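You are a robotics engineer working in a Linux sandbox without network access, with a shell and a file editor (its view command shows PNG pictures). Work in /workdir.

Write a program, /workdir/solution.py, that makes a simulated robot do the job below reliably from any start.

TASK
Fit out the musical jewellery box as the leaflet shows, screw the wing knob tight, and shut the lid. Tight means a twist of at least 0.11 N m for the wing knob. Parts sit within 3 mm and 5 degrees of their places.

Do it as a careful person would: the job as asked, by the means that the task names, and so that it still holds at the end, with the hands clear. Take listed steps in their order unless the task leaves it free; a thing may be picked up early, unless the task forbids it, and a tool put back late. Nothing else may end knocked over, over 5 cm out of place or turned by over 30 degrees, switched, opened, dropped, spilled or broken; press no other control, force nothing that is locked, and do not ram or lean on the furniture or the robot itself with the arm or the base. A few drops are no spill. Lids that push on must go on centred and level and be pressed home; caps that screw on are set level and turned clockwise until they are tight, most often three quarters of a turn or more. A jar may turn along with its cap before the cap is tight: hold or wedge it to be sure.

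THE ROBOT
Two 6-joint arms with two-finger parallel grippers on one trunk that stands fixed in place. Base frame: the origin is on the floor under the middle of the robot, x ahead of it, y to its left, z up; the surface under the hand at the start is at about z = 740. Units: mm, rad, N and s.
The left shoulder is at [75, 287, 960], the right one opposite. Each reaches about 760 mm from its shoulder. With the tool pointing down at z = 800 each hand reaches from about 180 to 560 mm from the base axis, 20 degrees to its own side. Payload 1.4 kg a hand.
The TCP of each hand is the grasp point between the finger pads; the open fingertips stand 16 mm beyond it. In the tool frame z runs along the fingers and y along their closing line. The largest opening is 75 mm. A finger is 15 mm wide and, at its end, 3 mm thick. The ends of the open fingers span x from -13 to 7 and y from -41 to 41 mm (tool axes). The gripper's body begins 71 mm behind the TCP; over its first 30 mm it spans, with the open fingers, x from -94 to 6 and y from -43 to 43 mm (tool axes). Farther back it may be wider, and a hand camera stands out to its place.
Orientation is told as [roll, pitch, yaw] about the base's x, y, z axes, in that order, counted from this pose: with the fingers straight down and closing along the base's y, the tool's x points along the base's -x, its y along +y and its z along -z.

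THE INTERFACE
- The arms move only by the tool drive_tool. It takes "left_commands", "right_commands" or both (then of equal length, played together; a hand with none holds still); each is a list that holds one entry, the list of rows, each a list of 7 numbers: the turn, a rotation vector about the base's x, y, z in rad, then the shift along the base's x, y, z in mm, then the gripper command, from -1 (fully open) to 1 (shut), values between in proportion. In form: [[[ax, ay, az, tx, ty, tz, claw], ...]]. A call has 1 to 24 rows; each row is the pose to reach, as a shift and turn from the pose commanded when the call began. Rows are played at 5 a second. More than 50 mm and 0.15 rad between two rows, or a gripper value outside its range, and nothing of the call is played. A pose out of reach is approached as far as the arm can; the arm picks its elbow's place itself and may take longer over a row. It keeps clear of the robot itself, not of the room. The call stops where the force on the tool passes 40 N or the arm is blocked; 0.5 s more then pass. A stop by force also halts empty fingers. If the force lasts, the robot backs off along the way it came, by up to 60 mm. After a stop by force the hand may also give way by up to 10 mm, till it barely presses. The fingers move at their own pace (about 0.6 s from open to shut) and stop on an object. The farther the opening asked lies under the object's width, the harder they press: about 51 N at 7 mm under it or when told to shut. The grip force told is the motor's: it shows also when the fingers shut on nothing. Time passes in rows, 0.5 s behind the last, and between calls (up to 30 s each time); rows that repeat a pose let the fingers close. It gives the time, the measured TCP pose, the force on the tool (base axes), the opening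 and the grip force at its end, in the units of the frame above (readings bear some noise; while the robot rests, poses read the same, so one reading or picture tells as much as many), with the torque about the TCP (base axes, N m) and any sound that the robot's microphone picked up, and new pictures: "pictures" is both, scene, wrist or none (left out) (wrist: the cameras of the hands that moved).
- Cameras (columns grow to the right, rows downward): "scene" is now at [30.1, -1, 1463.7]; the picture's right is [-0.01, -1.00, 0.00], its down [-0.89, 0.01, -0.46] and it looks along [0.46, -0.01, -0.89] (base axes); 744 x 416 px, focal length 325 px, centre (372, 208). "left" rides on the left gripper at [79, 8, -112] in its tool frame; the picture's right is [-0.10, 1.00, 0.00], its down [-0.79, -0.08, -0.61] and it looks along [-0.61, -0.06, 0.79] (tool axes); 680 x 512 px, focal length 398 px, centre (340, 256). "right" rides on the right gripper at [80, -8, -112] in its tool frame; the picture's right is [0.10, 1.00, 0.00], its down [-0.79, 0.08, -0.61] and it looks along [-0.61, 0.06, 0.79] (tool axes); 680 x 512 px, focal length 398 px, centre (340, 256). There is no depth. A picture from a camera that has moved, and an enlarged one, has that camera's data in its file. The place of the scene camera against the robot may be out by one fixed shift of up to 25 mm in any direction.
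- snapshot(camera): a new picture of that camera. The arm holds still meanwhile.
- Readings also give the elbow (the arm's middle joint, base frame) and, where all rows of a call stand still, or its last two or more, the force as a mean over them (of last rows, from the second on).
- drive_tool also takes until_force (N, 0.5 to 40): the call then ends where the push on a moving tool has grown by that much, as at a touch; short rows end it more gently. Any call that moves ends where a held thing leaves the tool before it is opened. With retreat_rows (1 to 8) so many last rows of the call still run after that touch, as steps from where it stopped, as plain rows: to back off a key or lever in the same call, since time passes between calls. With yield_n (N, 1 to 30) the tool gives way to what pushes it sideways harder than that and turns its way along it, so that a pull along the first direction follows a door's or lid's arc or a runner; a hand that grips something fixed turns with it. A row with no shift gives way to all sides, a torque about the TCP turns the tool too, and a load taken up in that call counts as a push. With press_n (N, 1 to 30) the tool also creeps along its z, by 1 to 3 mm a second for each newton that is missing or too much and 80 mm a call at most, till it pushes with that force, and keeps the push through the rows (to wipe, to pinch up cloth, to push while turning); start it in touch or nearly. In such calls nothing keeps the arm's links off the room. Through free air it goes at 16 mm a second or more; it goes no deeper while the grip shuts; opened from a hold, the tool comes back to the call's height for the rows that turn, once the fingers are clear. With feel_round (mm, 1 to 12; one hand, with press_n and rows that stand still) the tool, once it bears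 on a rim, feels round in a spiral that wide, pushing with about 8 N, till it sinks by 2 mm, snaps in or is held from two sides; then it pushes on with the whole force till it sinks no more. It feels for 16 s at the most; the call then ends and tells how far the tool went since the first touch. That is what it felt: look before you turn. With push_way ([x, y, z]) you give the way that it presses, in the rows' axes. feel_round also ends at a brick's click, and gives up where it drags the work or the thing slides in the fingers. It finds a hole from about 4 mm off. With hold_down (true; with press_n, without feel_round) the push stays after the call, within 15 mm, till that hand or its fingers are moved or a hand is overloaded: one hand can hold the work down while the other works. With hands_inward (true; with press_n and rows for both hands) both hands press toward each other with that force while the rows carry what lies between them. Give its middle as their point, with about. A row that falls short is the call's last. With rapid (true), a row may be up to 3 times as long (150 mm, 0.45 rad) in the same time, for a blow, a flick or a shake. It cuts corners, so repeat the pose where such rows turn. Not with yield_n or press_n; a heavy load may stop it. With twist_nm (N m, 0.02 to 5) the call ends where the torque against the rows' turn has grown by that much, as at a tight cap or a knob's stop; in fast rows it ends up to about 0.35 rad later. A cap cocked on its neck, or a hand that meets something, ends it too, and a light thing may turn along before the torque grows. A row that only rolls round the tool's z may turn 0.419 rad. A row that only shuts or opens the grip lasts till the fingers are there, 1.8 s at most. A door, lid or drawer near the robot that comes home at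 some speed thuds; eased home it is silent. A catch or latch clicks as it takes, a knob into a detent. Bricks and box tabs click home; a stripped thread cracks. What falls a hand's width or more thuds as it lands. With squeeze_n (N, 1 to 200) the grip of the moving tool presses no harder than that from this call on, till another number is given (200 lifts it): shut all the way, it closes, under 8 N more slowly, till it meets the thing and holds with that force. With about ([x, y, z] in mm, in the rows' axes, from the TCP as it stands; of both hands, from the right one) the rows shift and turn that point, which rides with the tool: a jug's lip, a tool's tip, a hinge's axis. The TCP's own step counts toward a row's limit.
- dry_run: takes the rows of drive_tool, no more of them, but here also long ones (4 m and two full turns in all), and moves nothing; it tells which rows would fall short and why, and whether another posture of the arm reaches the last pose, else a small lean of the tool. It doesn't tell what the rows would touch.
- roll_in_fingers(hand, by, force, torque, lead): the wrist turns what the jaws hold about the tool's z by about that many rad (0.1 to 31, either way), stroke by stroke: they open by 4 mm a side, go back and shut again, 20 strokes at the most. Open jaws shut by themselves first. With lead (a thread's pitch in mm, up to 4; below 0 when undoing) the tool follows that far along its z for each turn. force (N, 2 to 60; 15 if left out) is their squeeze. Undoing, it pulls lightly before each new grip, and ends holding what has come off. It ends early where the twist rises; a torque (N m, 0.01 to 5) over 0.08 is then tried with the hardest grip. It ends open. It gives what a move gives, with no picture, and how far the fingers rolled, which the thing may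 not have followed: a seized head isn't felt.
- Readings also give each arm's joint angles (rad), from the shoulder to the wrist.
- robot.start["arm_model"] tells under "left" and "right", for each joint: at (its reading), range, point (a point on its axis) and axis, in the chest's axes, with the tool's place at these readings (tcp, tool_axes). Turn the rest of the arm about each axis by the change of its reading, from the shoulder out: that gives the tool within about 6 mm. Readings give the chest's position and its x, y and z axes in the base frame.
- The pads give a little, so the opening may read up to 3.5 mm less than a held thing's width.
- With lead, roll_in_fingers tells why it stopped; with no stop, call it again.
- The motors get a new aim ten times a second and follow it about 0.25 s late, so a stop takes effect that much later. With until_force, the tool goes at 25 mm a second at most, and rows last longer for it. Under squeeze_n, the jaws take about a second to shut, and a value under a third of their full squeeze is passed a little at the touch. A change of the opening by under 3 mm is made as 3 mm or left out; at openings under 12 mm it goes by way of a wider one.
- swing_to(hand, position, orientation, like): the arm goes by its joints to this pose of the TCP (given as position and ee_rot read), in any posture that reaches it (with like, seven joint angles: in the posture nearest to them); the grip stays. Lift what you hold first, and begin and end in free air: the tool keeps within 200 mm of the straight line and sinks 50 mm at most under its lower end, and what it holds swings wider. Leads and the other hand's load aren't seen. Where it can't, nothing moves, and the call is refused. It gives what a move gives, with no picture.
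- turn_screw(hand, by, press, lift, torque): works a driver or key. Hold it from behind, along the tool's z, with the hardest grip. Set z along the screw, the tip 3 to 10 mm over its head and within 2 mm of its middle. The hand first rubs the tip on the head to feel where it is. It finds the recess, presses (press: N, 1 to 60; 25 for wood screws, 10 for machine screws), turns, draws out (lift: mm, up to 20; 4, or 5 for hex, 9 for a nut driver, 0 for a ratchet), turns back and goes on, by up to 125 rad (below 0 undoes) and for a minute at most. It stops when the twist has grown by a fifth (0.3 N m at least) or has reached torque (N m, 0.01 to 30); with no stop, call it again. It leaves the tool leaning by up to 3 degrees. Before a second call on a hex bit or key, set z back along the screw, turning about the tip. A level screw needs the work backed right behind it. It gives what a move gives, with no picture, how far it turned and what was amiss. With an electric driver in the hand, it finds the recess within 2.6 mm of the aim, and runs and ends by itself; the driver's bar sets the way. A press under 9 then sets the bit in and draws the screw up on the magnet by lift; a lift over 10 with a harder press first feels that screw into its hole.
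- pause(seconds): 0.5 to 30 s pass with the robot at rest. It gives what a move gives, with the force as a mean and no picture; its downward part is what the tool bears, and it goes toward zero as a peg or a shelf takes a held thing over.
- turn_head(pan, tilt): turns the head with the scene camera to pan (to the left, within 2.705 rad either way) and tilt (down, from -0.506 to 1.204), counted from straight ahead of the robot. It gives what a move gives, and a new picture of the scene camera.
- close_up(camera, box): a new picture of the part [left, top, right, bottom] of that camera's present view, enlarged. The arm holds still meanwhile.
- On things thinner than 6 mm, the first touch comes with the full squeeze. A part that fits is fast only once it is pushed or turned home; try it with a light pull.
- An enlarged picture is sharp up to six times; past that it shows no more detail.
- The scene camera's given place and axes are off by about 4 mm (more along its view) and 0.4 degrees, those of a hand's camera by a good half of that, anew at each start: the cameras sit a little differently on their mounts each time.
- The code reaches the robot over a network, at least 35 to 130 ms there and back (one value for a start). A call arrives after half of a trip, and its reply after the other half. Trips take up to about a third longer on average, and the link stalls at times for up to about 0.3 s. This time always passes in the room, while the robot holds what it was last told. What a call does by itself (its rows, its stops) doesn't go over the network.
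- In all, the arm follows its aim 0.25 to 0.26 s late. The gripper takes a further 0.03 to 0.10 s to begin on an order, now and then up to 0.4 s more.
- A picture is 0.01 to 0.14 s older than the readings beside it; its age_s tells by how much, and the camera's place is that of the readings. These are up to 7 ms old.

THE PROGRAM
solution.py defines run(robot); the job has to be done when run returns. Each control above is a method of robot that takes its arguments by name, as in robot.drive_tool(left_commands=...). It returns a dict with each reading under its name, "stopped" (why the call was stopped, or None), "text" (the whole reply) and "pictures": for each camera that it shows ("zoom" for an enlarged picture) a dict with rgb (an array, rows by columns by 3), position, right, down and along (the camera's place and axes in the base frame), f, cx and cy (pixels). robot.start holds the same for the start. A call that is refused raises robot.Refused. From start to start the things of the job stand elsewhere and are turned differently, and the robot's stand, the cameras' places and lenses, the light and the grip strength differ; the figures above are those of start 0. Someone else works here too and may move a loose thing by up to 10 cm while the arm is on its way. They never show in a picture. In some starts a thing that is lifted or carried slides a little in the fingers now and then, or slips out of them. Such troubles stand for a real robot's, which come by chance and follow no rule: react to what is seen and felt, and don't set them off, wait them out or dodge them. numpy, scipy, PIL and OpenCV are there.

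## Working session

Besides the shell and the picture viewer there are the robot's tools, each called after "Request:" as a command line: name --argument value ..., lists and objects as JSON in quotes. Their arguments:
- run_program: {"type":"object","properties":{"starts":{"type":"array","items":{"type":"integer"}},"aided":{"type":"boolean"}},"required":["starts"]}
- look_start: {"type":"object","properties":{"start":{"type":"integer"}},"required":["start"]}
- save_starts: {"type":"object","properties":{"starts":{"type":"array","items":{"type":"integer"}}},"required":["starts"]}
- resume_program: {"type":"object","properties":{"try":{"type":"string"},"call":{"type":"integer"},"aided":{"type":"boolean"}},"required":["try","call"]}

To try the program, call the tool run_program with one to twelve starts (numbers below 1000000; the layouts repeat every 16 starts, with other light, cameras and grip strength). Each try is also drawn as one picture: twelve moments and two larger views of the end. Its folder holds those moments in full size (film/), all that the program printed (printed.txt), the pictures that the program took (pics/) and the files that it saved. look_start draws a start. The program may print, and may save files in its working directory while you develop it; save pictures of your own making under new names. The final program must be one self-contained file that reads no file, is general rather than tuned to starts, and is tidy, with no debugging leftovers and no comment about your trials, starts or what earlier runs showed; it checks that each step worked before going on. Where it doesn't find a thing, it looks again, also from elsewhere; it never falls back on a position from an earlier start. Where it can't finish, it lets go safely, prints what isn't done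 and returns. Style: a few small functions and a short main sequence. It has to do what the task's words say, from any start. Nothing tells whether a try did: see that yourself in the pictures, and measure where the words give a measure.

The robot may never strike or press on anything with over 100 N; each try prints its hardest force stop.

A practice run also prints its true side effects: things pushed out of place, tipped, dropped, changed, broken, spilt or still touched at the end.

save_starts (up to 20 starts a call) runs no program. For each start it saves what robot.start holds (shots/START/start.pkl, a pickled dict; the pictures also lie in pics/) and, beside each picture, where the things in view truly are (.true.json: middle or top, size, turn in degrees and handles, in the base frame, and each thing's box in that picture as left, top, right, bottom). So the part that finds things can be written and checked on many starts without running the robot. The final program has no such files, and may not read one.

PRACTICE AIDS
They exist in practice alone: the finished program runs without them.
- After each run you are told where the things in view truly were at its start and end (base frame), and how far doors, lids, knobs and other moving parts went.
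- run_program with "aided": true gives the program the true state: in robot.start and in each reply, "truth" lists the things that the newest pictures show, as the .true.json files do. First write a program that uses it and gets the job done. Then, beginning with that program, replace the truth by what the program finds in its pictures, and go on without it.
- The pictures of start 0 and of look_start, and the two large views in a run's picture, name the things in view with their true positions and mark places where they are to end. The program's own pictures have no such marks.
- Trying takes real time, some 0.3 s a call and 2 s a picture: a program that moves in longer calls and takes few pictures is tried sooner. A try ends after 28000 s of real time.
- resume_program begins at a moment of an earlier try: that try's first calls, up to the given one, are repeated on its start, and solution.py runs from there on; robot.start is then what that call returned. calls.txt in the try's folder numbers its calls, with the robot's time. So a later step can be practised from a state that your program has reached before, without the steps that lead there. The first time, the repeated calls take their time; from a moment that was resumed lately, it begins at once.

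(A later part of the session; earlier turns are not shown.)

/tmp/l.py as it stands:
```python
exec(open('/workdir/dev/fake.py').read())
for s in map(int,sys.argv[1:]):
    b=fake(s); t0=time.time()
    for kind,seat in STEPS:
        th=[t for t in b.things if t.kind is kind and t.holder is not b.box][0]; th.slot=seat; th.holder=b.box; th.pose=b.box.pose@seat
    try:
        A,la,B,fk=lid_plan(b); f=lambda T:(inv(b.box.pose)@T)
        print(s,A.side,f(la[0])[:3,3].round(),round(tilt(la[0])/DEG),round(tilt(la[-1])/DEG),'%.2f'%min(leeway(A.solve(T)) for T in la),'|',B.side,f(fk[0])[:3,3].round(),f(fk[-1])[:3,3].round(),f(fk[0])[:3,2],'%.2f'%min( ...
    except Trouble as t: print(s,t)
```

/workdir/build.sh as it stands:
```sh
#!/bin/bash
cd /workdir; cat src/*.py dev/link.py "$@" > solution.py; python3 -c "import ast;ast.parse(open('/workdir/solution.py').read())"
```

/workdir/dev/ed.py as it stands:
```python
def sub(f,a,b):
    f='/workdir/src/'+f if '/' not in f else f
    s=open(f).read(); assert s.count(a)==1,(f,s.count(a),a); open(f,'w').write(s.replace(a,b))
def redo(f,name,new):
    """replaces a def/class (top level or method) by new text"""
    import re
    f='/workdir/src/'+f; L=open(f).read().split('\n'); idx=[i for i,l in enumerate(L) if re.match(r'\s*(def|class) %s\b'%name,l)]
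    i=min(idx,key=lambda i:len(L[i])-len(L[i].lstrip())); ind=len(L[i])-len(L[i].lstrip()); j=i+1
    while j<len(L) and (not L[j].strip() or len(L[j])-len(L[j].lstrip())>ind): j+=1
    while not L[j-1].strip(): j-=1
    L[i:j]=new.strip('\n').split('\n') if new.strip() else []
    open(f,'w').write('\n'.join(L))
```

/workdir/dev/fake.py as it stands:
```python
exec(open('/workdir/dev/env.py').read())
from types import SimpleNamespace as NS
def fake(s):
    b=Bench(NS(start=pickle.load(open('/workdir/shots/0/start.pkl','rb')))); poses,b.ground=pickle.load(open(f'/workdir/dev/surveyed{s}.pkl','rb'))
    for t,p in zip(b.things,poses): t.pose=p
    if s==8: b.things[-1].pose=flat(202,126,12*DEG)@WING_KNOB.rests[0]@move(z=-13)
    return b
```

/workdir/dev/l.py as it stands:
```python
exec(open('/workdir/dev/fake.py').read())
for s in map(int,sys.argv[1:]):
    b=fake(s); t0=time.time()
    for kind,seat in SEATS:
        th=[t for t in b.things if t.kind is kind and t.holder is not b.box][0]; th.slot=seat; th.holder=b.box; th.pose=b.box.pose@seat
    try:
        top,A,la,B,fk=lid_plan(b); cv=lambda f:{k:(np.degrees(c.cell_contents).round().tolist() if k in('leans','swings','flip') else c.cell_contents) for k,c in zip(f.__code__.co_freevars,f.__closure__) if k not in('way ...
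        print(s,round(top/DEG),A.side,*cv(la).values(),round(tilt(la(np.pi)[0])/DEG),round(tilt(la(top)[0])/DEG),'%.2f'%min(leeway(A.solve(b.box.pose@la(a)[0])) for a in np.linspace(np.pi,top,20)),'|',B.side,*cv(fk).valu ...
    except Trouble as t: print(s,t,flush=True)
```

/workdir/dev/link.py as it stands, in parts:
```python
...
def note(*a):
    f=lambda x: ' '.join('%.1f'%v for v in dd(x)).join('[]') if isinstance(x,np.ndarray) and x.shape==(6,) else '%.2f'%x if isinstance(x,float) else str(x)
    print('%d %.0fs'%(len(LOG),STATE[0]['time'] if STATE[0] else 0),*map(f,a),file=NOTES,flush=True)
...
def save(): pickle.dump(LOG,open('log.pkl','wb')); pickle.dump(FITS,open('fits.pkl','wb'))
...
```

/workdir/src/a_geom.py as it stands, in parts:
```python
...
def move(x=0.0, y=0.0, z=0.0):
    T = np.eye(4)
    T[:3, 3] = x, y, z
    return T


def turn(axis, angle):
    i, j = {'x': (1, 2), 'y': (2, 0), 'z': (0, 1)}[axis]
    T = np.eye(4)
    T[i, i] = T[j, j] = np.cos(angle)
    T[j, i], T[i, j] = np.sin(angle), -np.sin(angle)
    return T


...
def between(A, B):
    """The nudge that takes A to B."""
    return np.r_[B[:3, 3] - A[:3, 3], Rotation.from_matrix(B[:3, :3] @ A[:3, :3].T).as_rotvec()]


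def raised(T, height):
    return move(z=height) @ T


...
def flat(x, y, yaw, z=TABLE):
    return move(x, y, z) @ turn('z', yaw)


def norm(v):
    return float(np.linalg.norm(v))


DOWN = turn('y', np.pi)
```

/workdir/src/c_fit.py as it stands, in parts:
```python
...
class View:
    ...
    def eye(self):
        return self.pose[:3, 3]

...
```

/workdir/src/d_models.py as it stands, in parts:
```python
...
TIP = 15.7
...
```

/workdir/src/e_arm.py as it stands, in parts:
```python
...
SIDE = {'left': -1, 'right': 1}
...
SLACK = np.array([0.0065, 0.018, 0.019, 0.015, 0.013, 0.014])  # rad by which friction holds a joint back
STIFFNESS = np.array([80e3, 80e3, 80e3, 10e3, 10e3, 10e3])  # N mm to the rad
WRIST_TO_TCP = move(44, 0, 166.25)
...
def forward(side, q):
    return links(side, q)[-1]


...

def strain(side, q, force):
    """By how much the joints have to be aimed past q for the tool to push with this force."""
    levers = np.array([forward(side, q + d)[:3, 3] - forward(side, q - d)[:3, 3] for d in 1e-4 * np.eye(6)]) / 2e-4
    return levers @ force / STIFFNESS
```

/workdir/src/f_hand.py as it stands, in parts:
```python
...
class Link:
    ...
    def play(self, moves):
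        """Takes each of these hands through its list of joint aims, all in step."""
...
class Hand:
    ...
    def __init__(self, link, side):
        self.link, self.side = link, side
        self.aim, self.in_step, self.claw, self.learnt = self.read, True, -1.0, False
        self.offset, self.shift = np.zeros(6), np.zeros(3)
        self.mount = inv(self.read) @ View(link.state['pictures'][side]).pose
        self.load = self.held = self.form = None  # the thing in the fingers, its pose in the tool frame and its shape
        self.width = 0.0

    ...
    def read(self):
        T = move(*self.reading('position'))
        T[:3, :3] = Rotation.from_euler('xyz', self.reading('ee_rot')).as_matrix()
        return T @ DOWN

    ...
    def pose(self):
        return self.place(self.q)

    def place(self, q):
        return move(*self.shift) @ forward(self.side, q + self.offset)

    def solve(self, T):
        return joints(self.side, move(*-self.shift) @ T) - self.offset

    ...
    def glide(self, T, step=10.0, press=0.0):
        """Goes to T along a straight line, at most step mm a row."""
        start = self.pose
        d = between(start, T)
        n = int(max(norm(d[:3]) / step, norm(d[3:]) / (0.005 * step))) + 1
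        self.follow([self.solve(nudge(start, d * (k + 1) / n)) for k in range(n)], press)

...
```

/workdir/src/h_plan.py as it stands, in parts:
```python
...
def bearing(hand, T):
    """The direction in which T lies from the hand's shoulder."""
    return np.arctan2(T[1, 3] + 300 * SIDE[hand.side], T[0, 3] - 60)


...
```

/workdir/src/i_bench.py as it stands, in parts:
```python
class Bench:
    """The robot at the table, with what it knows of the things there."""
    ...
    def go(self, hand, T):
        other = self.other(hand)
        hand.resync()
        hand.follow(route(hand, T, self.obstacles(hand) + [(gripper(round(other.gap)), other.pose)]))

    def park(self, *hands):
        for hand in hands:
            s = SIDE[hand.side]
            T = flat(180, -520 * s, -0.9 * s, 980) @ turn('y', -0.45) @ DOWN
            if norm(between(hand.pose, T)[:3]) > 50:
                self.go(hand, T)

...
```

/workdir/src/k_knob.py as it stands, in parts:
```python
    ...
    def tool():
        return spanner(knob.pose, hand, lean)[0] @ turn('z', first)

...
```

View /tmp/a.png

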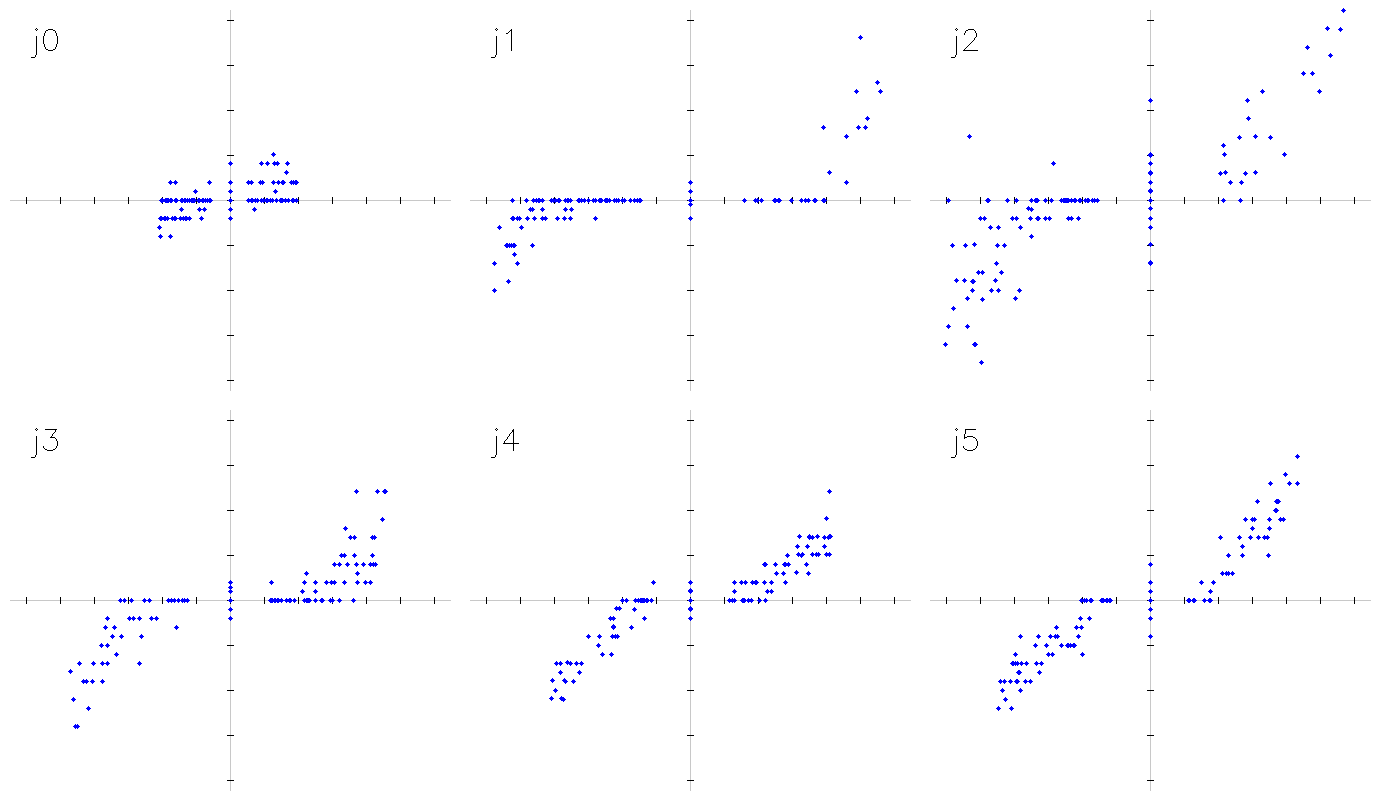

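```bash
cd /workdir && grep -B3 -A9 "215 369s STOPPED" runs/030_start9/notes.txt | cut -c1-150; grep -B22 -A9 "299 470s STOPPED" runs/030_start1/notes.txt | cut -c1-150; for r in runs/0[12]*; do grep -H "left the tool" $r/notes.txt $r/printed.txt 2>/dev/null | head -2 | cut -c1-130; done; grep -E "thread|way wing|held|seize" runs/030_start{7,9}/notes.txt | grep -B4 -A1 "thread" | cut -c1-150 | head -40
```

```text
205 355s sight movement 0.64 [-2.0 -3.6 -0.5 -0.4 0.3 0.1]
207 357s sight movement 0.65 [-0.4 -0.4 -0.4 -0.0 -0.1 -0.1]
214 365s seize 24.80 26
215 369s STOPPED stopped in row 5 (right hand): the held thing left the tool; the commanded pose is now the measured one
216 369s TROUBLE a move was cut short: stopped in row 5 (right hand): the held thing left the tool; the commanded pose is now the measured one
217 369s TRUTH lid [180.0] [([402.0, -138.0, 757.0], -87.0)]
231 379s survey []
235 399s learn left 0.75 [-1.0 1.8 -1.3 0.5 0.1 0.1]
241 416s learn right 0.74 [-2.3 -0.4 0.3 0.2 0.2 -0.1]
241 416s way movement 2.21 [('right', 0, 26, 46, 0), ('right', 0, 26, 33, 0)]
245 425s sight movement 0.65 [-0.1 -2.8 -0.8 -0.3 -0.2 0.1]
247 427s sight movement 0.65 [-0.4 -0.7 0.3 0.0 -0.1 -0.2]
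253 434s seize 24.80 26
234 361s sight wing knob 0.52 [0.5 0.4 -0.6 -0.0 0.0 0.3]
239 366s seize 11.20 12
242 370s held 0.54 [-0.3 -0.1 0.5 0.1 1.1 -0.8]
242 370s way wing knob 10.47 [('left', False, 12, 0, 0), ('right', 0, 4, 11, 0)]
244 379s held 0.64 [0.2 -0.0 0.1 -0.0 1.0 0.2]
248 387s pass 0.42 [-7.8 6.7 -4.7 -0.7 -0.0 1.1]
250 389s pass 0.41 [-0.4 -0.1 0.7 -0.1 -0.1 0.2]
254 395s seize 10.50 4
254 395s TROUBLE the fingers missed the wing knob
255 395s TRUTH lid [180.0] [([396.0, -146.0, 757.0], -88.0)]
259 399s held 0.63 [0.1 -0.0 0.0 0.0 0.8 0.3]
259 399s way wing knob 10.45 [('left', False, 12, 0, 0), ('right', 0, 4, 11, 0)]
262 411s held 0.64 [-0.0 -0.0 0.1 0.0 -0.1 0.2]
266 418s pass 0.42 [-11.8 0.7 2.0 0.5 -1.0 1.9]
268 421s pass 0.41 [-0.3 0.8 -0.5 -0.2 -0.2 0.2]
276 430s seize 3.10 4
280 439s held 0.67 [-1.4 -0.1 -0.1 -0.1 -0.1 -0.1]
280 439s way wing knob 4.32 [('right', False, 4, 0, 0), ('right', 0, 4, 20, 0)]
282 448s held 0.40 [0.0 -0.1 0.1 -0.0 -0.4 -0.1]
288 456s way wing knob 2.18 [('right', 0, 4, 24, 0), ('right', 0, 4, 11, 0)]
292 461s sight wing knob 0.62 [-5.0 -2.9 -0.5 0.1 0.2 -0.0]
294 463s sight wing knob 0.57 [0.1 -1.0 -0.6 0.0 -0.0 0.0]
299 470s STOPPED stopped in row 1 (right hand): the held thing left the tool; the commanded pose is now the measured one
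300 470s TROUBLE a move was cut short: stopped in row 1 (right hand): the held thing left the tool; the commanded pose is now the measured one
301 470s TRUTH lid [180.0] [([396.0, -146.0, 757.0], -88.0)]
304 475s way wing knob 2.19 [('right', 0, 4, 24, 0), ('right', 0, 4, 11, 0)]
308 479s sight wing knob 0.52 [0.7 2.4 0.8 -0.0 0.2 0.1]
310 481s sight wing knob 0.57 [-0.8 1.5 -0.1 0.0 -0.1 0.4]
315 488s seize 3.10 4
318 492s held 0.49 [-0.3 -0.0 -0.1 -0.0 -0.0 -0.0]
318 492s way wing knob 4.32 [('right', False, 4, 0, 0), ('right', 0, 4, 20, 0)]
320 500s held 0.48 [-0.2 -0.0 0.3 -0.0 -0.1 -0.0]
runs/021_start0/notes.txt:159 253s STOPPED stopped in row 7 (right hand): the held thing left the tool; the commanded pose is now 
runs/021_start0/notes.txt:160 253s TROUBLE a move was cut short: stopped in row 7 (right hand): the held thing left the tool; the 
runs/030_start7/notes.txt:344 589s held 0.66 [-3.1 -0.0 -0.0 0.1 -0.7 0.1]
runs/030_start7/notes.txt:344 589s way wing knob 3.05 [('right', False, 4, 0, 0), ('right', 19, 4, 11, 0)]
runs/030_start7/notes.txt:347 596s held 0.55 [0.2 0.3 -0.1 -0.1 0.1 -0.1]
runs/030_start7/notes.txt:349 600s held 0.64 [-0.5 -0.1 0.2 -0.0 -0.1 0.2]
runs/030_start7/notes.txt:358 617s thread [-0.9, -0.6, 2.0] [-0.9 1.0 -0.2 0.2 0.0 0.1]
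runs/030_start7/notes.txt:359 622s thread [-4.9, -4.6, 2.4] [-0.3 0.2 -0.4 -0.0 0.5 -95.5]
runs/030_start7/notes.txt:421 725s STOPPED stopped in row 4 (right hand): the held thing left the tool; the commanded pose is now the measured one
--
runs/030_start9/notes.txt:420 722s held 0.59 [-0.6 -0.1 0.1 0.0 0.0 0.0]
runs/030_start9/notes.txt:420 722s way wing knob 1.90 [('right', False, 4, 0, 0), ('right', 0, 4, 11, 0)]
runs/030_start9/notes.txt:423 730s held 0.60 [-0.1 0.0 0.0 -0.1 1.5 -0.1]
runs/030_start9/notes.txt:425 733s held 0.48 [0.2 -0.0 0.2 -0.0 -0.8 -0.1]
runs/030_start9/notes.txt:430 748s thread [2.2, 1.7, 5.3] [0.7 1.6 3.2 0.2 -0.1 0.0]
runs/030_start9/notes.txt:432 755s thread [1.8, 0.8, 6.8] [-3.0 1.8 2.5 -0.5 0.4 -179.0]
```

```bash
cd /workdir && for s in 2 7; do grep -A28 "STEP fit the cover" runs/030_start$s/notes.txt | cut -c1-130; done; grep -E "stroke|tight" runs/030_start{1,7}/notes.txt | cut -c1-130 | head -40
```

```text
208 331s STEP fit the cover
208 331s way cover 4.91 [('left', 20, 62, 75, 0), ('left', 20, 62, 69, 3)]
214 348s sight cover 0.63 [-5.1 0.1 -4.0 1.5 0.7 -0.3]
216 350s sight cover 0.69 [-0.8 0.3 -0.7 0.1 -0.0 -0.1]
223 357s seize 61.00 62
226 360s held 0.66 [-1.7 -0.3 1.1 0.2 0.3 0.2]
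226 360s way cover 4.68 [('left', False, 62, 0, 0), ('left', 20, 62, 69, 3)]
229 367s held 0.74 [0.6 0.3 0.0 -0.4 0.5 0.1]
229 367s sight box 0.60 [-0.4 -11.6 -0.0 -0.8 -0.4 0.3]
231 370s held 0.66 [-0.4 -0.1 0.6 -0.4 -0.2 -0.3]
231 370s sight box 0.59 [-0.4 -1.4 0.9 -0.2 0.1 -0.1]
236 376s over 0 [0.4 -0.1 0.4 -0.1 -0.1 -0.1]
237 378s lower [-1.7, 0.6, 5.3] [1.1 0.5 12.6 -0.1 -0.2 0.1]
238 382s ring 0.80 [3.8, -4.9, 4.0] [0.3 0.0 13.1 -0.1 -0.2 0.0]
239 384s lower [-0.6, 0.3, 4.0] [0.8 0.2 12.6 -0.1 -0.2 0.0]
240 388s ring 1.30 [2.4, -0.9, 2.3] [-0.0 -0.5 13.0 0.0 -0.2 0.0]
241 390s lower [0.9, -0.9, 5.2] [1.1 0.6 12.7 0.0 -0.2 0.2]
242 394s ring 1.80 [-0.1, 0.4, 2.5] [-0.4 -0.5 13.1 0.1 0.0 0.0]
243 396s lower [-0.8, -0.3, 3.6] [0.7 1.0 12.8 0.1 -0.1 0.3]
244 400s ring 2.40 [4.1, -3.9, 3.8] [-0.8 -0.2 13.1 0.2 -0.1 -0.1]
245 401s lower [-0.7, 0.0, 5.7] [0.5 1.0 12.4 0.1 -0.1 0.2]
246 406s ring 3.00 [1.2, -1.4, 3.2] [-1.1 -0.3 13.1 0.1 -0.1 -0.1]
247 407s lower [-2.4, 3.7, 3.1] [-0.2 0.5 12.6 0.1 0.1 0.1]
248 412s ring 3.60 [3.0, -2.8, 2.7] [-0.9 -0.4 13.3 0.2 0.1 -0.3]
249 413s lower [1.9, -0.3, 4.6] [0.3 0.7 12.8 0.1 0.1 0.0]
249 413s TROUBLE the cover does not go in
250 413s TRUTH lid [180.0] [([425.0, -41.0, 757.0], -88.0)]
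252 416s held 0.72 [-0.3 0.1 -0.3 0.0 -0.7 -0.2]
252 416s way cover 5.23 [('left', False, 62, 0, 0), ('left', 20, 62, 69, 3)]
189 290s STEP fit the cover
189 290s way cover 4.13 [('left', 20, 62, 75, 0), ('left', 20, 62, 69, 3)]
195 306s sight cover 0.78 [-5.9 5.0 -4.0 1.0 0.5 0.1]
197 308s sight cover 0.80 [-1.2 2.0 -0.2 0.0 0.0 0.2]
202 314s seize 61.30 62
205 317s held 0.83 [-1.6 -0.1 0.9 -0.5 -0.8 -0.1]
205 317s way cover 3.59 [('left', False, 62, 0, 0), ('left', 19, 62, 69, 3)]
208 324s held 0.81 [1.1 -0.0 -1.5 0.5 0.5 0.2]
208 324s sight box 0.60 [-2.6 -7.1 -1.0 -0.5 -0.5 1.1]
210 326s held 0.79 [-0.0 -0.1 0.4 -0.5 0.3 -0.2]
210 326s sight box 0.62 [-2.1 -1.8 0.8 -0.2 0.1 -0.3]
216 333s over 0 [-0.4 1.0 1.1 0.2 0.2 0.1]
217 335s lower [2.4, -1.7, 6.9] [-0.2 0.3 13.7 0.1 0.1 0.0]
218 339s ring 0.80 [2.8, -2.3, 2.2] [-0.2 0.4 14.0 0.2 -0.0 -0.1]
219 341s lower [0.2, 0.2, 4.4] [0.5 1.0 13.5 0.1 0.1 0.1]
220 345s ring 1.30 [0.2, 0.2, 2.0] [-0.3 0.0 14.1 0.2 0.1 -0.4]
221 347s lower [3.5, -1.6, 6.7] [0.7 1.2 13.6 0.1 0.1 -0.1]
222 351s ring 1.80 [2.9, -3.0, 3.0] [-0.5 -0.3 14.2 0.1 -0.2 -0.1]
223 353s lower [-0.9, 1.4, 4.7] [0.7 0.8 13.6 0.1 -0.1 -0.0]
224 358s ring 2.40 [4.0, -1.8, 4.3] [-1.1 -0.2 14.1 0.3 -0.0 -0.2]
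225 359s lower [-1.8, 0.4, 4.2] [0.0 1.3 13.5 0.3 -0.0 0.1]
226 364s ring 3.00 [3.8, -2.9, 4.6] [-0.9 -0.2 14.1 0.3 -0.0 -0.3]
227 365s lower [2.4, -1.9, 5.8] [0.1 1.0 13.7 0.3 -0.0 0.1]
228 370s ring 3.60 [2.4, -1.9, 2.5] [-1.3 -0.1 14.1 0.3 0.2 -0.3]
229 371s lower [-0.3, -0.8, 4.9] [-0.4 1.3 13.6 0.2 0.1 -0.0]
229 371s TROUBLE the cover does not go in
230 371s TRUTH lid [180.0] [([430.0, -10.0, 757.0], -86.0)]
232 374s held 0.82 [-0.8 0.2 0.6 0.3 -1.0 0.0]
232 374s way cover 3.56 [('left', False, 62, 0, 0), ('left', 19, 62, 69, 3)]
runs/030_start1/notes.txt:363 570s STEP screw the wing knob tight
runs/030_start1/notes.txt:363 570s strokes right 0.00 -70.00
runs/030_start1/notes.txt:373 588s stroke [0.05, 0.06]
runs/030_start1/notes.txt:387 610s stroke [0.07, 0.05, 0.05, 0.08, 0.08, 0.01, 0.06, 0.08]
runs/030_start1/notes.txt:401 632s stroke [0.06, 0.05, 0.06, 0.07, 0.05, 0.03, 0.1, 0.05]
runs/030_start1/notes.txt:415 654s stroke [0.02, 0.1, 0.05, 0.08, 0.09, 0.05, 0.06, 0.06]
runs/030_start1/notes.txt:429 676s stroke [0.05, 0.08, 0.05, 0.08, 0.08, 0.06, 0.06, 0.02]
runs/030_start1/notes.txt:443 697s stroke [0.06, 0.04, 0.1, 0.09, 0.03, 0.05, 0.06, 0.05]
runs/030_start1/notes.txt:457 719s stroke [0.04, 0.06, 0.07, 0.06, 0.05, 0.0, 0.1, 0.04]
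runs/030_start1/notes.txt:471 741s stroke [0.05, 0.08, 0.06, 0.06, 0.08, 0.06, 0.05, 0.03]
runs/030_start1/notes.txt:485 763s stroke [0.08, 0.03, 0.06, 0.07, 0.04, 0.06, 0.07, 0.05]
runs/030_start1/notes.txt:499 785s stroke [0.04, 0.08, 0.08, 0.06, 0.09, 0.06, 0.08, 0.06]
runs/030_start1/notes.txt:513 807s stroke [0.05, 0.09, 0.04, 0.06, 0.07, 0.05, 0.07, 0.08]
runs/030_start1/notes.txt:527 829s stroke [0.05, 0.08, 0.06, 0.07, 0.07, 0.08, 0.08, 0.21]
runs/030_start1/notes.txt:534 841s tight 1 0.33 []
runs/030_start7/notes.txt:365 627s STEP screw the wing knob tight
runs/030_start7/notes.txt:365 627s strokes right 15.00 -110.00
runs/030_start7/notes.txt:381 658s stroke [0.06, 0.09, 0.06, 0.04, 0.05, 0.04, 0.06]
runs/030_start7/notes.txt:395 680s stroke [0.07, 0.02, 0.06, 0.03, 0.06, 0.08, 0.05, 0.07]
runs/030_start7/notes.txt:408 702s stroke [0.1, 0.06, 0.05, 0.05, 0.05, 0.06, 0.07, 0.06]
runs/030_start7/notes.txt:426 730s strokes right 15.00 -110.00
runs/030_start7/notes.txt:442 757s stroke [0.07, 0.03, 0.06, 0.04, 0.0, 0.03, 0.03]
runs/030_start7/notes.txt:452 774s strokes right 15.00 -110.00
runs/030_start7/notes.txt:467 796s stroke [0.05, 0.05, 0.06, 0.04, 0.04, 0.05, 0.06]
runs/030_start7/notes.txt:478 815s strokes right 15.00 -110.00
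runs/030_start7/notes.txt:493 837s stroke [0.06, 0.04, 0.05, 0.04, 0.04, 0.05, 0.07]
runs/030_start7/notes.txt:506 859s stroke [0.04, 0.05, 0.1, 0.03, 0.04, 0.04, 0.06, 0.05]
runs/030_start7/notes.txt:519 880s stroke [0.08, 0.06, 0.07, 0.07, 0.03, 0.06, 0.02, 0.05]
runs/030_start7/notes.txt:533 903s stroke [0.06, 0.03, 0.02, 0.07, 0.04, 0.03, 0.03, 0.04]
runs/030_start7/notes.txt:545 922s strokes right 15.00 -110.00
runs/030_start7/notes.txt:560 945s stroke [0.02, 0.03, 0.03, 0.09, 0.07, 0.01, 0.04]
runs/030_start7/notes.txt:573 966s tight 7 0.29 []
```

```bash
cd /workdir && cat > /tmp/e.py <<'EOF'
exec(open('/workdir/dev/ed.py').read())
sub('e_arm.py',"STIFFNESS =","""JOLT = np.array([0.003, 0.038, 0.022, 0.022, 0.016, 0.016])  # rad that a short jerk needs to stir a joint
YIELD = np.array([0.12, 0.6, 0.55, 0.55, 0.35, 0.45])  # the share of the rest of the jerk that the joint then moves
STIFFNESS =""")
sub('e_arm.py',"""def strain(side, q, force):
    \"\"\"By how much the joints have to be aimed past q for the tool to push with this force.\"\"\"
    levers = np.array([forward(side, q + d)[:3, 3] - forward(side, q - d)[:3, 3] for d in 1e-4 * np.eye(6)]) / 2e-4
    return levers @ force / STIFFNESS
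""","""def levers(side, q, point=move()):
    \"\"\"For each joint, the shift and turn that it gives a point of the tool.\"\"\"
    return np.array([between(forward(side, q) @ point, forward(side, q + d) @ point) for d in 1e-5 * np.eye(6)]) / 1e-5


def strain(side, q, force):
    \"\"\"By how much the joints have to be aimed past q for the tool to push with this force.\"\"\"
    return levers(side, q)[:, :3] @ force / STIFFNESS
""")
redo('f_hand.py','settle','''
    def tap(self, error, point):
        """Moves a point of the tool by a few mm with one jerk, too short for a sticking joint to slip far."""
        q, weights = self.q, np.array([1, 1, 0.7, 45, 45, 80])
        effects = levers(self.side, q, point) * weights
        wanted = np.linalg.solve(effects @ effects.T + np.diag([10, 10, 90, 10, 10, 10]) ** 2, effects @ (error * weights))
        wanted *= min(1, 0.014 / (abs(wanted).max() + 1e-9))
        way = np.sign(wanted) * (abs(wanted) * np.linalg.norm(effects, axis=1) > 0.25)
        side = (way < 0).astype(int), np.arange(6)
        self.link.play({self: [q + way * (self.jolt[side] + abs(wanted) / YIELD), q]})
        self.jolt[side] += 0.55 * way * (q + wanted - self.q) / np.maximum(YIELD, 0.3)
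        self.jolt = np.clip(self.jolt, JOLT - 0.016, JOLT + 0.018)

    def settle(self, T, within=0.8, point=move()):
        """Taps the tool toward T till that point of it is about so many mm from its place."""
        for _ in range(10):
            error = between(self.pose @ point, T @ point)
            if norm(error * (1, 1, 0.4, 15, 15, 60)) < within:
                break
            self.tap(error, point)
''')
sub('f_hand.py',"self.offset, self.shift = np.zeros(6), np.zeros(3)","self.offset, self.shift, self.jolt = np.zeros(6), np.zeros(3), np.array([JOLT, JOLT])")
EOF
python3 /tmp/e.py; cat > dev/e16.py <<'EOF'

def run(robot):
    b=Bench(robot); b.park(*b.hands); rng=np.random.default_rng(0); pt=move(z=TIP+10)
    for h in b.hands:
        s=SIDE[h.side]
        for x,y,lean,roll in ((430,-100,0.3,0),(330,-150,0,1.2),(500,-50,0.4,-1.0),(380,0,0.2,0.5)):
            T=flat(x,y*s,bearing(h,move(x,y*s)),900)@turn('y',-lean)@turn('z',roll)@DOWN
            b.go(h,raised(T,20)); h.glide(T,3); E=[]
            for k in range(10):
                e=between(h.pose@pt,T@pt); E.append(norm(e[:2]))
                if norm(e*(1,1,0.4,15,15,60))<0.6: break
                h.tap(e,pt)
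            F=[]; Z=[]
            for k in range(14):
                e=between(h.pose@pt,T@pt); F.append(norm(e[:2])); Z.append(e[2]); e[2]=-np.clip(3.2-3*norm(e[:2]),0,2.2); h.tap(e,pt)
            note(h.side,'settle',np.round(E,1).tolist(),'\n   lat',np.round(F,1).tolist(),'\n   z',np.round(Z,1).tolist(),between(h.pose,T),(h.jolt*1e3).round().astype(int).tolist())
        b.park(h)
    save()
EOF
./build.sh dev/e16.py
```

```text
(no output)
```

Request:
run_program --starts '[7]'

```text
start 7: the program ran to its end; ended at 231 s after 176 calls; force stops 0; side effects: none; picture: runs/034_start7/film.png
truly, at the start (base frame, mm): jewellery box middle [430.0, -10.0, 757.0], turned -86.0 degrees; long divider middle [468.0, 270.0, 761.0], turned 0.0 degrees; short divider middle [468.0, 225.0, 761.0], turned 0.0 degrees; short divider middle [468.0, 180.0, 761.0], turned 0.0 degrees; music movement middle [595.0, -284.0, 757.0], turned -109.0 degrees; movement cover middle [383.0, 375.0, 756.0], turned -7.0 degrees; ring roll middle [296.0, -321.0, 757.0], turned -96.0 degrees; ring roll middle [391.0, -344.0, 757.0], turned 70.0 degrees; ring roll middle [339.0, -407.0, 757.0], turned 95.0 degrees; watch pillow middle [446.0, -223.0, 757.0], turned 60.0 degrees; watch pillow middle [557.0, -182.0, 757.0], turned 126.0 degrees; earring pad middle [543.0, -386.0, 755.0], turned 3.0 degrees; wing knob middle [565.0, 194.0, 746.0], turned -104.0 degrees; card drawer middle [388.0, 554.0, 755.0], turned -87.0 degrees; parts rest middle [408.0, 372.0, 747.0], turned -7.0 degrees; card drawer middle [388.0, 665.0, 755.0], turned -94.0 degrees
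truly, at the end (base frame, mm): jewellery box middle [430.0, -10.0, 757.0], turned -86.0 degrees; long divider middle [468.0, 270.0, 761.0], turned 0.0 degrees; short divider middle [468.0, 225.0, 761.0], turned 0.0 degrees; short divider middle [468.0, 180.0, 761.0], turned 0.0 degrees; music movement middle [595.0, -284.0, 757.0], turned -109.0 degrees; movement cover middle [383.0, 375.0, 756.0], turned -7.0 degrees; ring roll middle [296.0, -321.0, 757.0], turned -96.0 degrees; ring roll middle [391.0, -344.0, 757.0], turned 70.0 degrees; ring roll middle [339.0, -407.0, 757.0], turned 95.0 degrees; watch pillow middle [446.0, -223.0, 757.0], turned 60.0 degrees; watch pillow middle [557.0, -182.0, 757.0], turned 126.0 degrees; earring pad middle [543.0, -386.0, 755.0], turned 3.0 degrees; wing knob middle [565.0, 194.0, 746.0], turned -104.0 degrees; card drawer middle [388.0, 554.0, 755.0], turned -87.0 degrees; card drawer middle [388.0, 665.0, 755.0], turned -94.0 degrees; parts rest middle [408.0, 372.0, 747.0], turned -7.0 degrees
truly, parts that move: jewellery box glass lid turns from 0 (shut) to 180 (open) degrees: 180 at the start, 180 to 180 on the way, 180 at the end
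```

```bash
cd /workdir && cat runs/034_start7/notes.txt
```

```text
24 36s left settle [1.7, 0.7, 1.0, 1.0, 1.0, 0.3] 
   lat [0.3, 0.3, 0.9, 0.8, 0.5, 1.3, 1.7, 2.4, 0.6, 0.2, 0.8, 0.2, 0.7, 0.7] 
   z [1.0, 3.7, 5.3, 5.2, 6.7, 7.3, 7.3, 7.4, 7.5, 8.7, 9.4, 10.7, 13.1, 14.3] [-0.0 0.3 14.7 -0.4 -0.7 0.1] [[3, 34, 24, 21, 16, 16], [-3, 45, 22, 32, 16, 19]]
46 62s left settle [1.0, 2.2, 2.8, 0.7, 1.4, 0.6, 0.3] 
   lat [0.3, 0.5, 0.8, 0.7, 0.9, 1.3, 0.5, 1.1, 0.7, 1.0, 0.9, 0.5, 0.9, 0.4] 
   z [-0.4, 1.1, 1.9, 2.9, 3.6, 4.9, 5.0, 6.0, 6.8, 8.3, 9.5, 9.4, 11.6, 12.6] [-1.2 1.0 14.1 -0.1 -0.3 0.1] [[6, 24, 18, 14, 15, 16], [-3, 33, 22, 21, 16, 17]]
63 85s left settle [0.9, 0.3] 
   lat [0.3, 0.3, 0.8, 0.7, 0.6, 0.1, 0.7, 0.7, 0.2, 0.2, 0.1, 0.3, 0.5, 1.7] 
   z [-1.0, -1.0, -1.0, -0.8, 0.1, 1.9, 2.2, 2.3, 4.2, 5.3, 6.6, 9.1, 10.2, 12.9] [0.4 -0.6 14.2 -0.3 -0.7 -0.2] [[7, 45, 7, 17, 20, 16], [2, 33, 22, 25, 16, 20]]
85 111s left settle [1.6, 0.2, 0.7, 0.6, 0.7, 0.4, 0.3] 
   lat [0.3, 2.3, 0.4, 0.6, 1.0, 0.8, 0.5, 0.9, 0.6, 0.8, 0.2, 0.6, 0.8, 0.6] 
   z [-0.1, 1.8, 1.7, 6.0, 8.7, 8.6, 8.6, 9.8, 9.7, 11.0, 11.3, 12.6, 13.2, 13.2] [-0.8 0.4 14.2 -0.6 -0.7 0.0] [[4, 37, 21, 17, 20, 16], [8, 55, 22, 23, 20, 18]]
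107 143s right settle [1.3, 1.2, 0.7, 0.2] 
   lat [0.2, 0.1, 0.8, 1.5, 0.8, 1.0, 0.6, 0.2, 0.5, 0.7, 2.2, 1.2, 0.8, 0.4] 
   z [0.3, 0.7, 0.9, 2.0, 2.0, 1.9, 1.8, 3.9, 5.9, 7.2, 10.0, 9.9, 9.9, 12.6] [-0.5 -0.1 14.6 0.4 -0.8 -0.0] [[5, 32, 19, 19, 15, 16], [5, 41, 22, 25, 13, 16]]
126 166s right settle [1.0, 1.0, 1.0, 0.5] 
   lat [0.5, 0.4, 0.3, 0.9, 1.3, 1.7, 1.8, 0.9, 0.6, 0.7, 0.7, 1.0, 1.7, 0.9] 
   z [-0.2, 1.5, 2.9, 5.6, 6.1, 5.9, 5.7, 5.8, 5.7, 8.7, 8.9, 9.0, 9.1, 8.3] [-0.3 -0.2 8.6 0.1 -0.3 0.0] [[-2, 28, 24, 13, 13, 18], [6, 37, 22, 27, 11, 15]]
148 194s right settle [1.1, 0.8, 1.1, 0.4, 0.2, 0.3, 0.2] 
   lat [0.2, 0.3, 2.2, 1.3, 1.4, 1.1, 1.0, 0.8, 1.1, 0.5, 0.5, 0.7, 0.5, 0.1] 
   z [1.2, 1.4, 0.7, 0.2, -1.0, -0.8, -0.7, -0.2, -0.5, -0.4, -0.4, -0.3, -0.2, 0.1] [0.5 0.1 4.7 0.1 -0.3 -0.1] [[1, 39, 24, 33, 14, 18], [15, 45, 22, 16, 11, 15]]
174 224s right settle [2.2, 1.0, 1.5, 1.0, 1.3, 1.1, 3.8, 1.9, 2.9, 1.8] 
   lat [0.6, 1.0, 0.6, 1.2, 1.1, 0.5, 1.2, 0.5, 1.3, 1.7, 0.2, 0.2, 0.4, 0.9] 
   z [-0.2, 4.0, 3.9, 5.8, 5.7, 5.9, 8.1, 8.8, 10.6, 10.6, 11.6, 12.7, 14.2, 16.2] [-1.7 0.2 16.2 0.7 -0.7 0.1] [[-5, 33, 35, 23, 14, 18], [6, 38, 22, 28, 11, 15]]
```

```bash
cd /workdir && for s in 1 2 7; do echo == $s; grep -A26 "STEP shut" runs/030_start$s/notes.txt | cut -c1-140; done; python3 dev/l.py 0 1 2 3 5 6 7 8 9 10 12 13 14
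```

```text
== 1
763 1184s STEP shut the lid
763 1184s lid plan 115.00 right
767 1195s sight box 0.84 [10.9 0.3 1.7 0.0 -0.5 -0.0]
769 1198s sight box 0.82 [-1.2 0.7 -1.2 -0.1 0.2 0.0]
776 1207s lid grip 6.80 32.40
782 1221s lid 0.56 121.00 [-0.8 -7.6 8.1 1.0 3.9 -3.7]
783 1232s STOPPED stopped in row 7 (left hand): the force on the tool passed its limit at 40 N (the readings are from after the stop); the c
784 1232s TROUBLE a move was cut short: stopped in row 7 (left hand): the force on the tool passed its limit at 40 N (the readings are from 
785 1232s TRUTH lid [125.1] [([380.0, -139.0, 757.0], -95.0)]
785 1234s STOPPED stopped in row 7 (left hand): the force on the tool passed its limit at 40 N (the readings are from after the stop); the c
786 1234s TROUBLE a move was cut short: stopped in row 7 (left hand): the force on the tool passed its limit at 40 N (the readings are from 
787 1234s TRUTH lid [125.1] [([380.0, -139.0, 757.0], -95.0)]
787 1237s STOPPED stopped in row 13 (left hand): the force on the tool passed its limit at 40 N (the readings are from after the stop); the 
788 1237s TROUBLE a move was cut short: stopped in row 13 (left hand): the force on the tool passed its limit at 40 N (the readings are from
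789 1237s TRUTH lid [125.1] [([380.0, -139.0, 757.0], -95.0)]
789 1240s STOPPED stopped in row 13 (left hand): the force on the tool passed its limit at 40 N (the readings are from after the stop); the 
790 1240s TROUBLE a move was cut short: stopped in row 13 (left hand): the force on the tool passed its limit at 40 N (the readings are from
791 1240s TRUTH lid [125.1] [([380.0, -139.0, 757.0], -95.0)]
791 1243s STOPPED stopped in row 9 (left hand): the force on the tool passed its limit at 40 N (the readings are from after the stop); the c
792 1243s TROUBLE a move was cut short: stopped in row 9 (left hand): the force on the tool passed its limit at 40 N (the readings are from 
793 1243s TRUTH lid [125.2] [([380.0, -140.0, 757.0], -95.0)]
797 1250s lid plan 130.00 right
804 1268s sight box 0.87 [-20.3 0.5 -2.1 -0.2 -0.4 -2.6]
806 1271s sight box 0.85 [1.8 -1.7 0.0 -0.0 -0.0 -0.4]
815 1280s lid grip 6.80 48.50
820 1292s lid 0.70 133.00 [7.5 -8.3 26.7 -5.7 -5.5 1.8]
823 1305s TRUTH lid [131.4] [([379.0, -141.0, 757.0], -97.0)]
== 2
935 1576s STEP shut the lid
935 1576s lid plan 130.00 right
939 1589s sight box 0.71 [3.0 -1.0 -2.4 -0.4 -0.4 -0.0]
941 1592s sight box 0.71 [0.3 0.6 -0.5 -0.1 0.1 -0.1]
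950 1601s lid grip 7.00 17.10
962 1619s lid 0.82 136.00 [2.2 -15.9 0.8 0.6 -0.3 -1.0]
965 1631s TRUTH lid [135.3] [([408.0, -49.0, 757.0], -88.0)]
973 1645s lid 0.47 109.00 [-0.7 2.9 -1.2 -0.2 0.6 -0.0]
974 1645s TRUTH lid [110.6] [([407.0, -49.0, 757.0], -88.0)]
977 1655s TRUTH lid [92.8] [([407.0, -49.0, 757.0], -88.0)]
980 1659s TRUTH lid [65.8] [([407.0, -49.0, 757.0], -88.0)]
983 1662s lid 0.40 44.00 [6.0 7.5 3.3 -1.8 -1.1 1.7]
984 1662s TRUTH lid [44.8] [([407.0, -49.0, 757.0], -88.0)]
987 1681s lid 0.37 22.00 [3.6 4.6 5.8 -3.4 -1.1 2.4]
988 1681s TRUTH lid [20.7] [([407.0, -49.0, 757.0], -88.0)]
994 1706s STOPPED stopped in row 6 (left hand): the held thing left the tool; the commanded pose is now the measured one
995 1706s TROUBLE a move was cut short: stopped in row 6 (left hand): the held thing left the tool; the commanded pose is now the measured o
996 1706s TRUTH lid [14.1] [([407.0, -49.0, 757.0], -88.0)]
998 1710s lid plan 130.00 right
1004 1726s sight box 0.30 [40.8 23.1 1.5 0.2 -0.2 -3.8]
1004 1726s TROUBLE the box is not where it was
1005 1726s TRUTH lid [14.1] [([407.0, -49.0, 757.0], -88.0)]
1018 1738s survey ['box', 'long divider', 'short divider', 'short divider', 'cover', 'movement', 'pillow', 'pillow', 'earring pad', 'ring ro
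1018 1738s TROUBLE the box is not to be seen
1019 1738s TRUTH lid [] [([407.0, -49.0, 757.0], -88.0)]
1029 1745s survey ['box', 'long divider', 'short divider', 'short divider', 'cover', 'movement', 'pillow', 'pillow', 'earring pad', 'ring ro
1029 1745s TROUBLE the box is not to be seen
== 7
821 1383s STEP shut the lid
821 1383s lid plan 130.00 left
827 1401s sight box 0.76 [11.4 -5.6 2.4 0.3 -0.6 0.1]
829 1404s sight box 0.79 [-1.4 -1.9 -0.8 -0.0 0.2 -0.4]
838 1414s lid grip 6.70 43.20
843 1426s lid 0.71 136.00 [-13.9 16.1 2.4 -0.8 2.7 2.5]
846 1440s TRUTH lid [138.8] [([423.0, -10.0, 757.0], -84.0)]
854 1454s lid 0.82 109.00 [-8.1 -1.6 7.1 -0.2 3.4 -0.3]
855 1454s TRUTH lid [115.0] [([422.0, -10.0, 757.0], -84.0)]
858 1466s TRUTH lid [96.1] [([422.0, -10.0, 757.0], -84.0)]
867 1475s TRUTH lid [67.7] [([422.0, -10.0, 757.0], -84.0)]
870 1478s lid 0.37 40.00 [19.5 -14.0 5.6 -1.2 -1.7 1.3]
871 1478s TRUTH lid [40.2] [([422.0, -10.0, 757.0], -84.0)]
874 1497s lid 0.24 16.00 [-6.3 -3.9 -4.9 -0.1 0.5 -0.4]
875 1497s TRUTH lid [8.0] [([422.0, -10.0, 757.0], -84.0)]
884 1523s lid 0.21 1.50 [11.5 5.1 6.2 0.2 0.0 -0.7]
885 1523s TRUTH lid [-0.0] [([427.0, -11.0, 757.0], -82.0)]
886 1538s TROUBLE the lid is not shut
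887 1538s TRUTH lid [-0.0] [([427.0, -11.0, 757.0], -82.0)]
888 1541s lid plan 142.00 left
900 1563s sight box 0.19 [0.6 6.1 0.2 0.1 -0.1 -2.2]
900 1563s TROUBLE the box is not where it was
901 1563s TRUTH lid [-0.0] [([427.0, -11.0, 757.0], -82.0)]
914 1574s survey ['box', 'long divider', 'short divider', 'short divider', 'cover', 'movement', 'pillow', 'pillow', 'earring pad', 'ring rol
914 1574s TROUBLE the box is not to be seen
915 1574s TRUTH lid [] [([427.0, -11.0, 757.0], -82.0)]
925 1582s survey ['box', 'long divider', 'short divider', 'short divider', 'cover', 'movement', 'pillow', 'pillow', 'earring pad', 'ring rol
0 142 right 0.0 (108.5, -80) 20 58 0.14 | left 180.0 [-22.0, 0.0] (-96, -118.5) [90.0, 45.0] 0.23 1s
1 115 right 0.0 (108.5, -105) 10 75 0.17 | left 180.0 [0.0, 0.0] (-96, -118.5) [68.0, 68.0] 0.22 2s
2 142 right 0.0 (108.5, -80) 20 58 0.17 | left 180.0 [-22.0, 0.0] (-96, -118.5) [90.0, 45.0] 0.34 1s
3 115 right 0.0 (45, -131) 20 67 0.28 | left 180.0 [0.0, 0.0] (-96, -80) [80.0, 80.0] 0.24 2s
5 115 left 180.0 (-45, -131) 50 74 0.22 | right 180.0 [-22.0, 0.0] (96, -118.5) [45.0, 45.0] 0.27 2s
6 130 right 0.0 (-88, -131) 30 56 0.04 | left 0.0 [0.0, 0.0] (96, -118.5) [90.0, 68.0] 0.19 3s
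7 130 left 0.0 (-108.5, -105) 20 70 0.09 | right 0.0 [-22.0, 0.0] (96, -118.5) [90.0, 45.0] 0.26 1s
8 115 left 180.0 (-45, -131) 30 69 0.58 | right 180.0 [-22.0, 0.0] (96, -118.5) [68.0, 68.0] 0.27 2s
9 130 right 0.0 (108.5, -105) 20 70 0.28 | left 180.0 [0.0, 0.0] (-96, -118.5) [90.0, 68.0] 0.32 2s
10 115 right 0.0 (45, -131) 30 69 0.43 | left 0.0 [0.0, 0.0] (-96, -118.5) [68.0, 68.0] 0.22 2s
12 130 right 0.0 (108.5, -105) 20 70 0.04 | left 180.0 [-22.0, 0.0] (-96, -118.5) [90.0, 45.0] 0.21 1s
13 115 right 0.0 (88, -131) 10 65 0.36 | left 180.0 [0.0, 0.0] (-96, -80) [80.0, 80.0] 0.18 2s
14 142 right 0.0 (108.5, -80) 20 58 0.07 | left 180.0 [0.0, 0.0] (-96, -118.5) [90.0, 68.0] 0.25 1s
```

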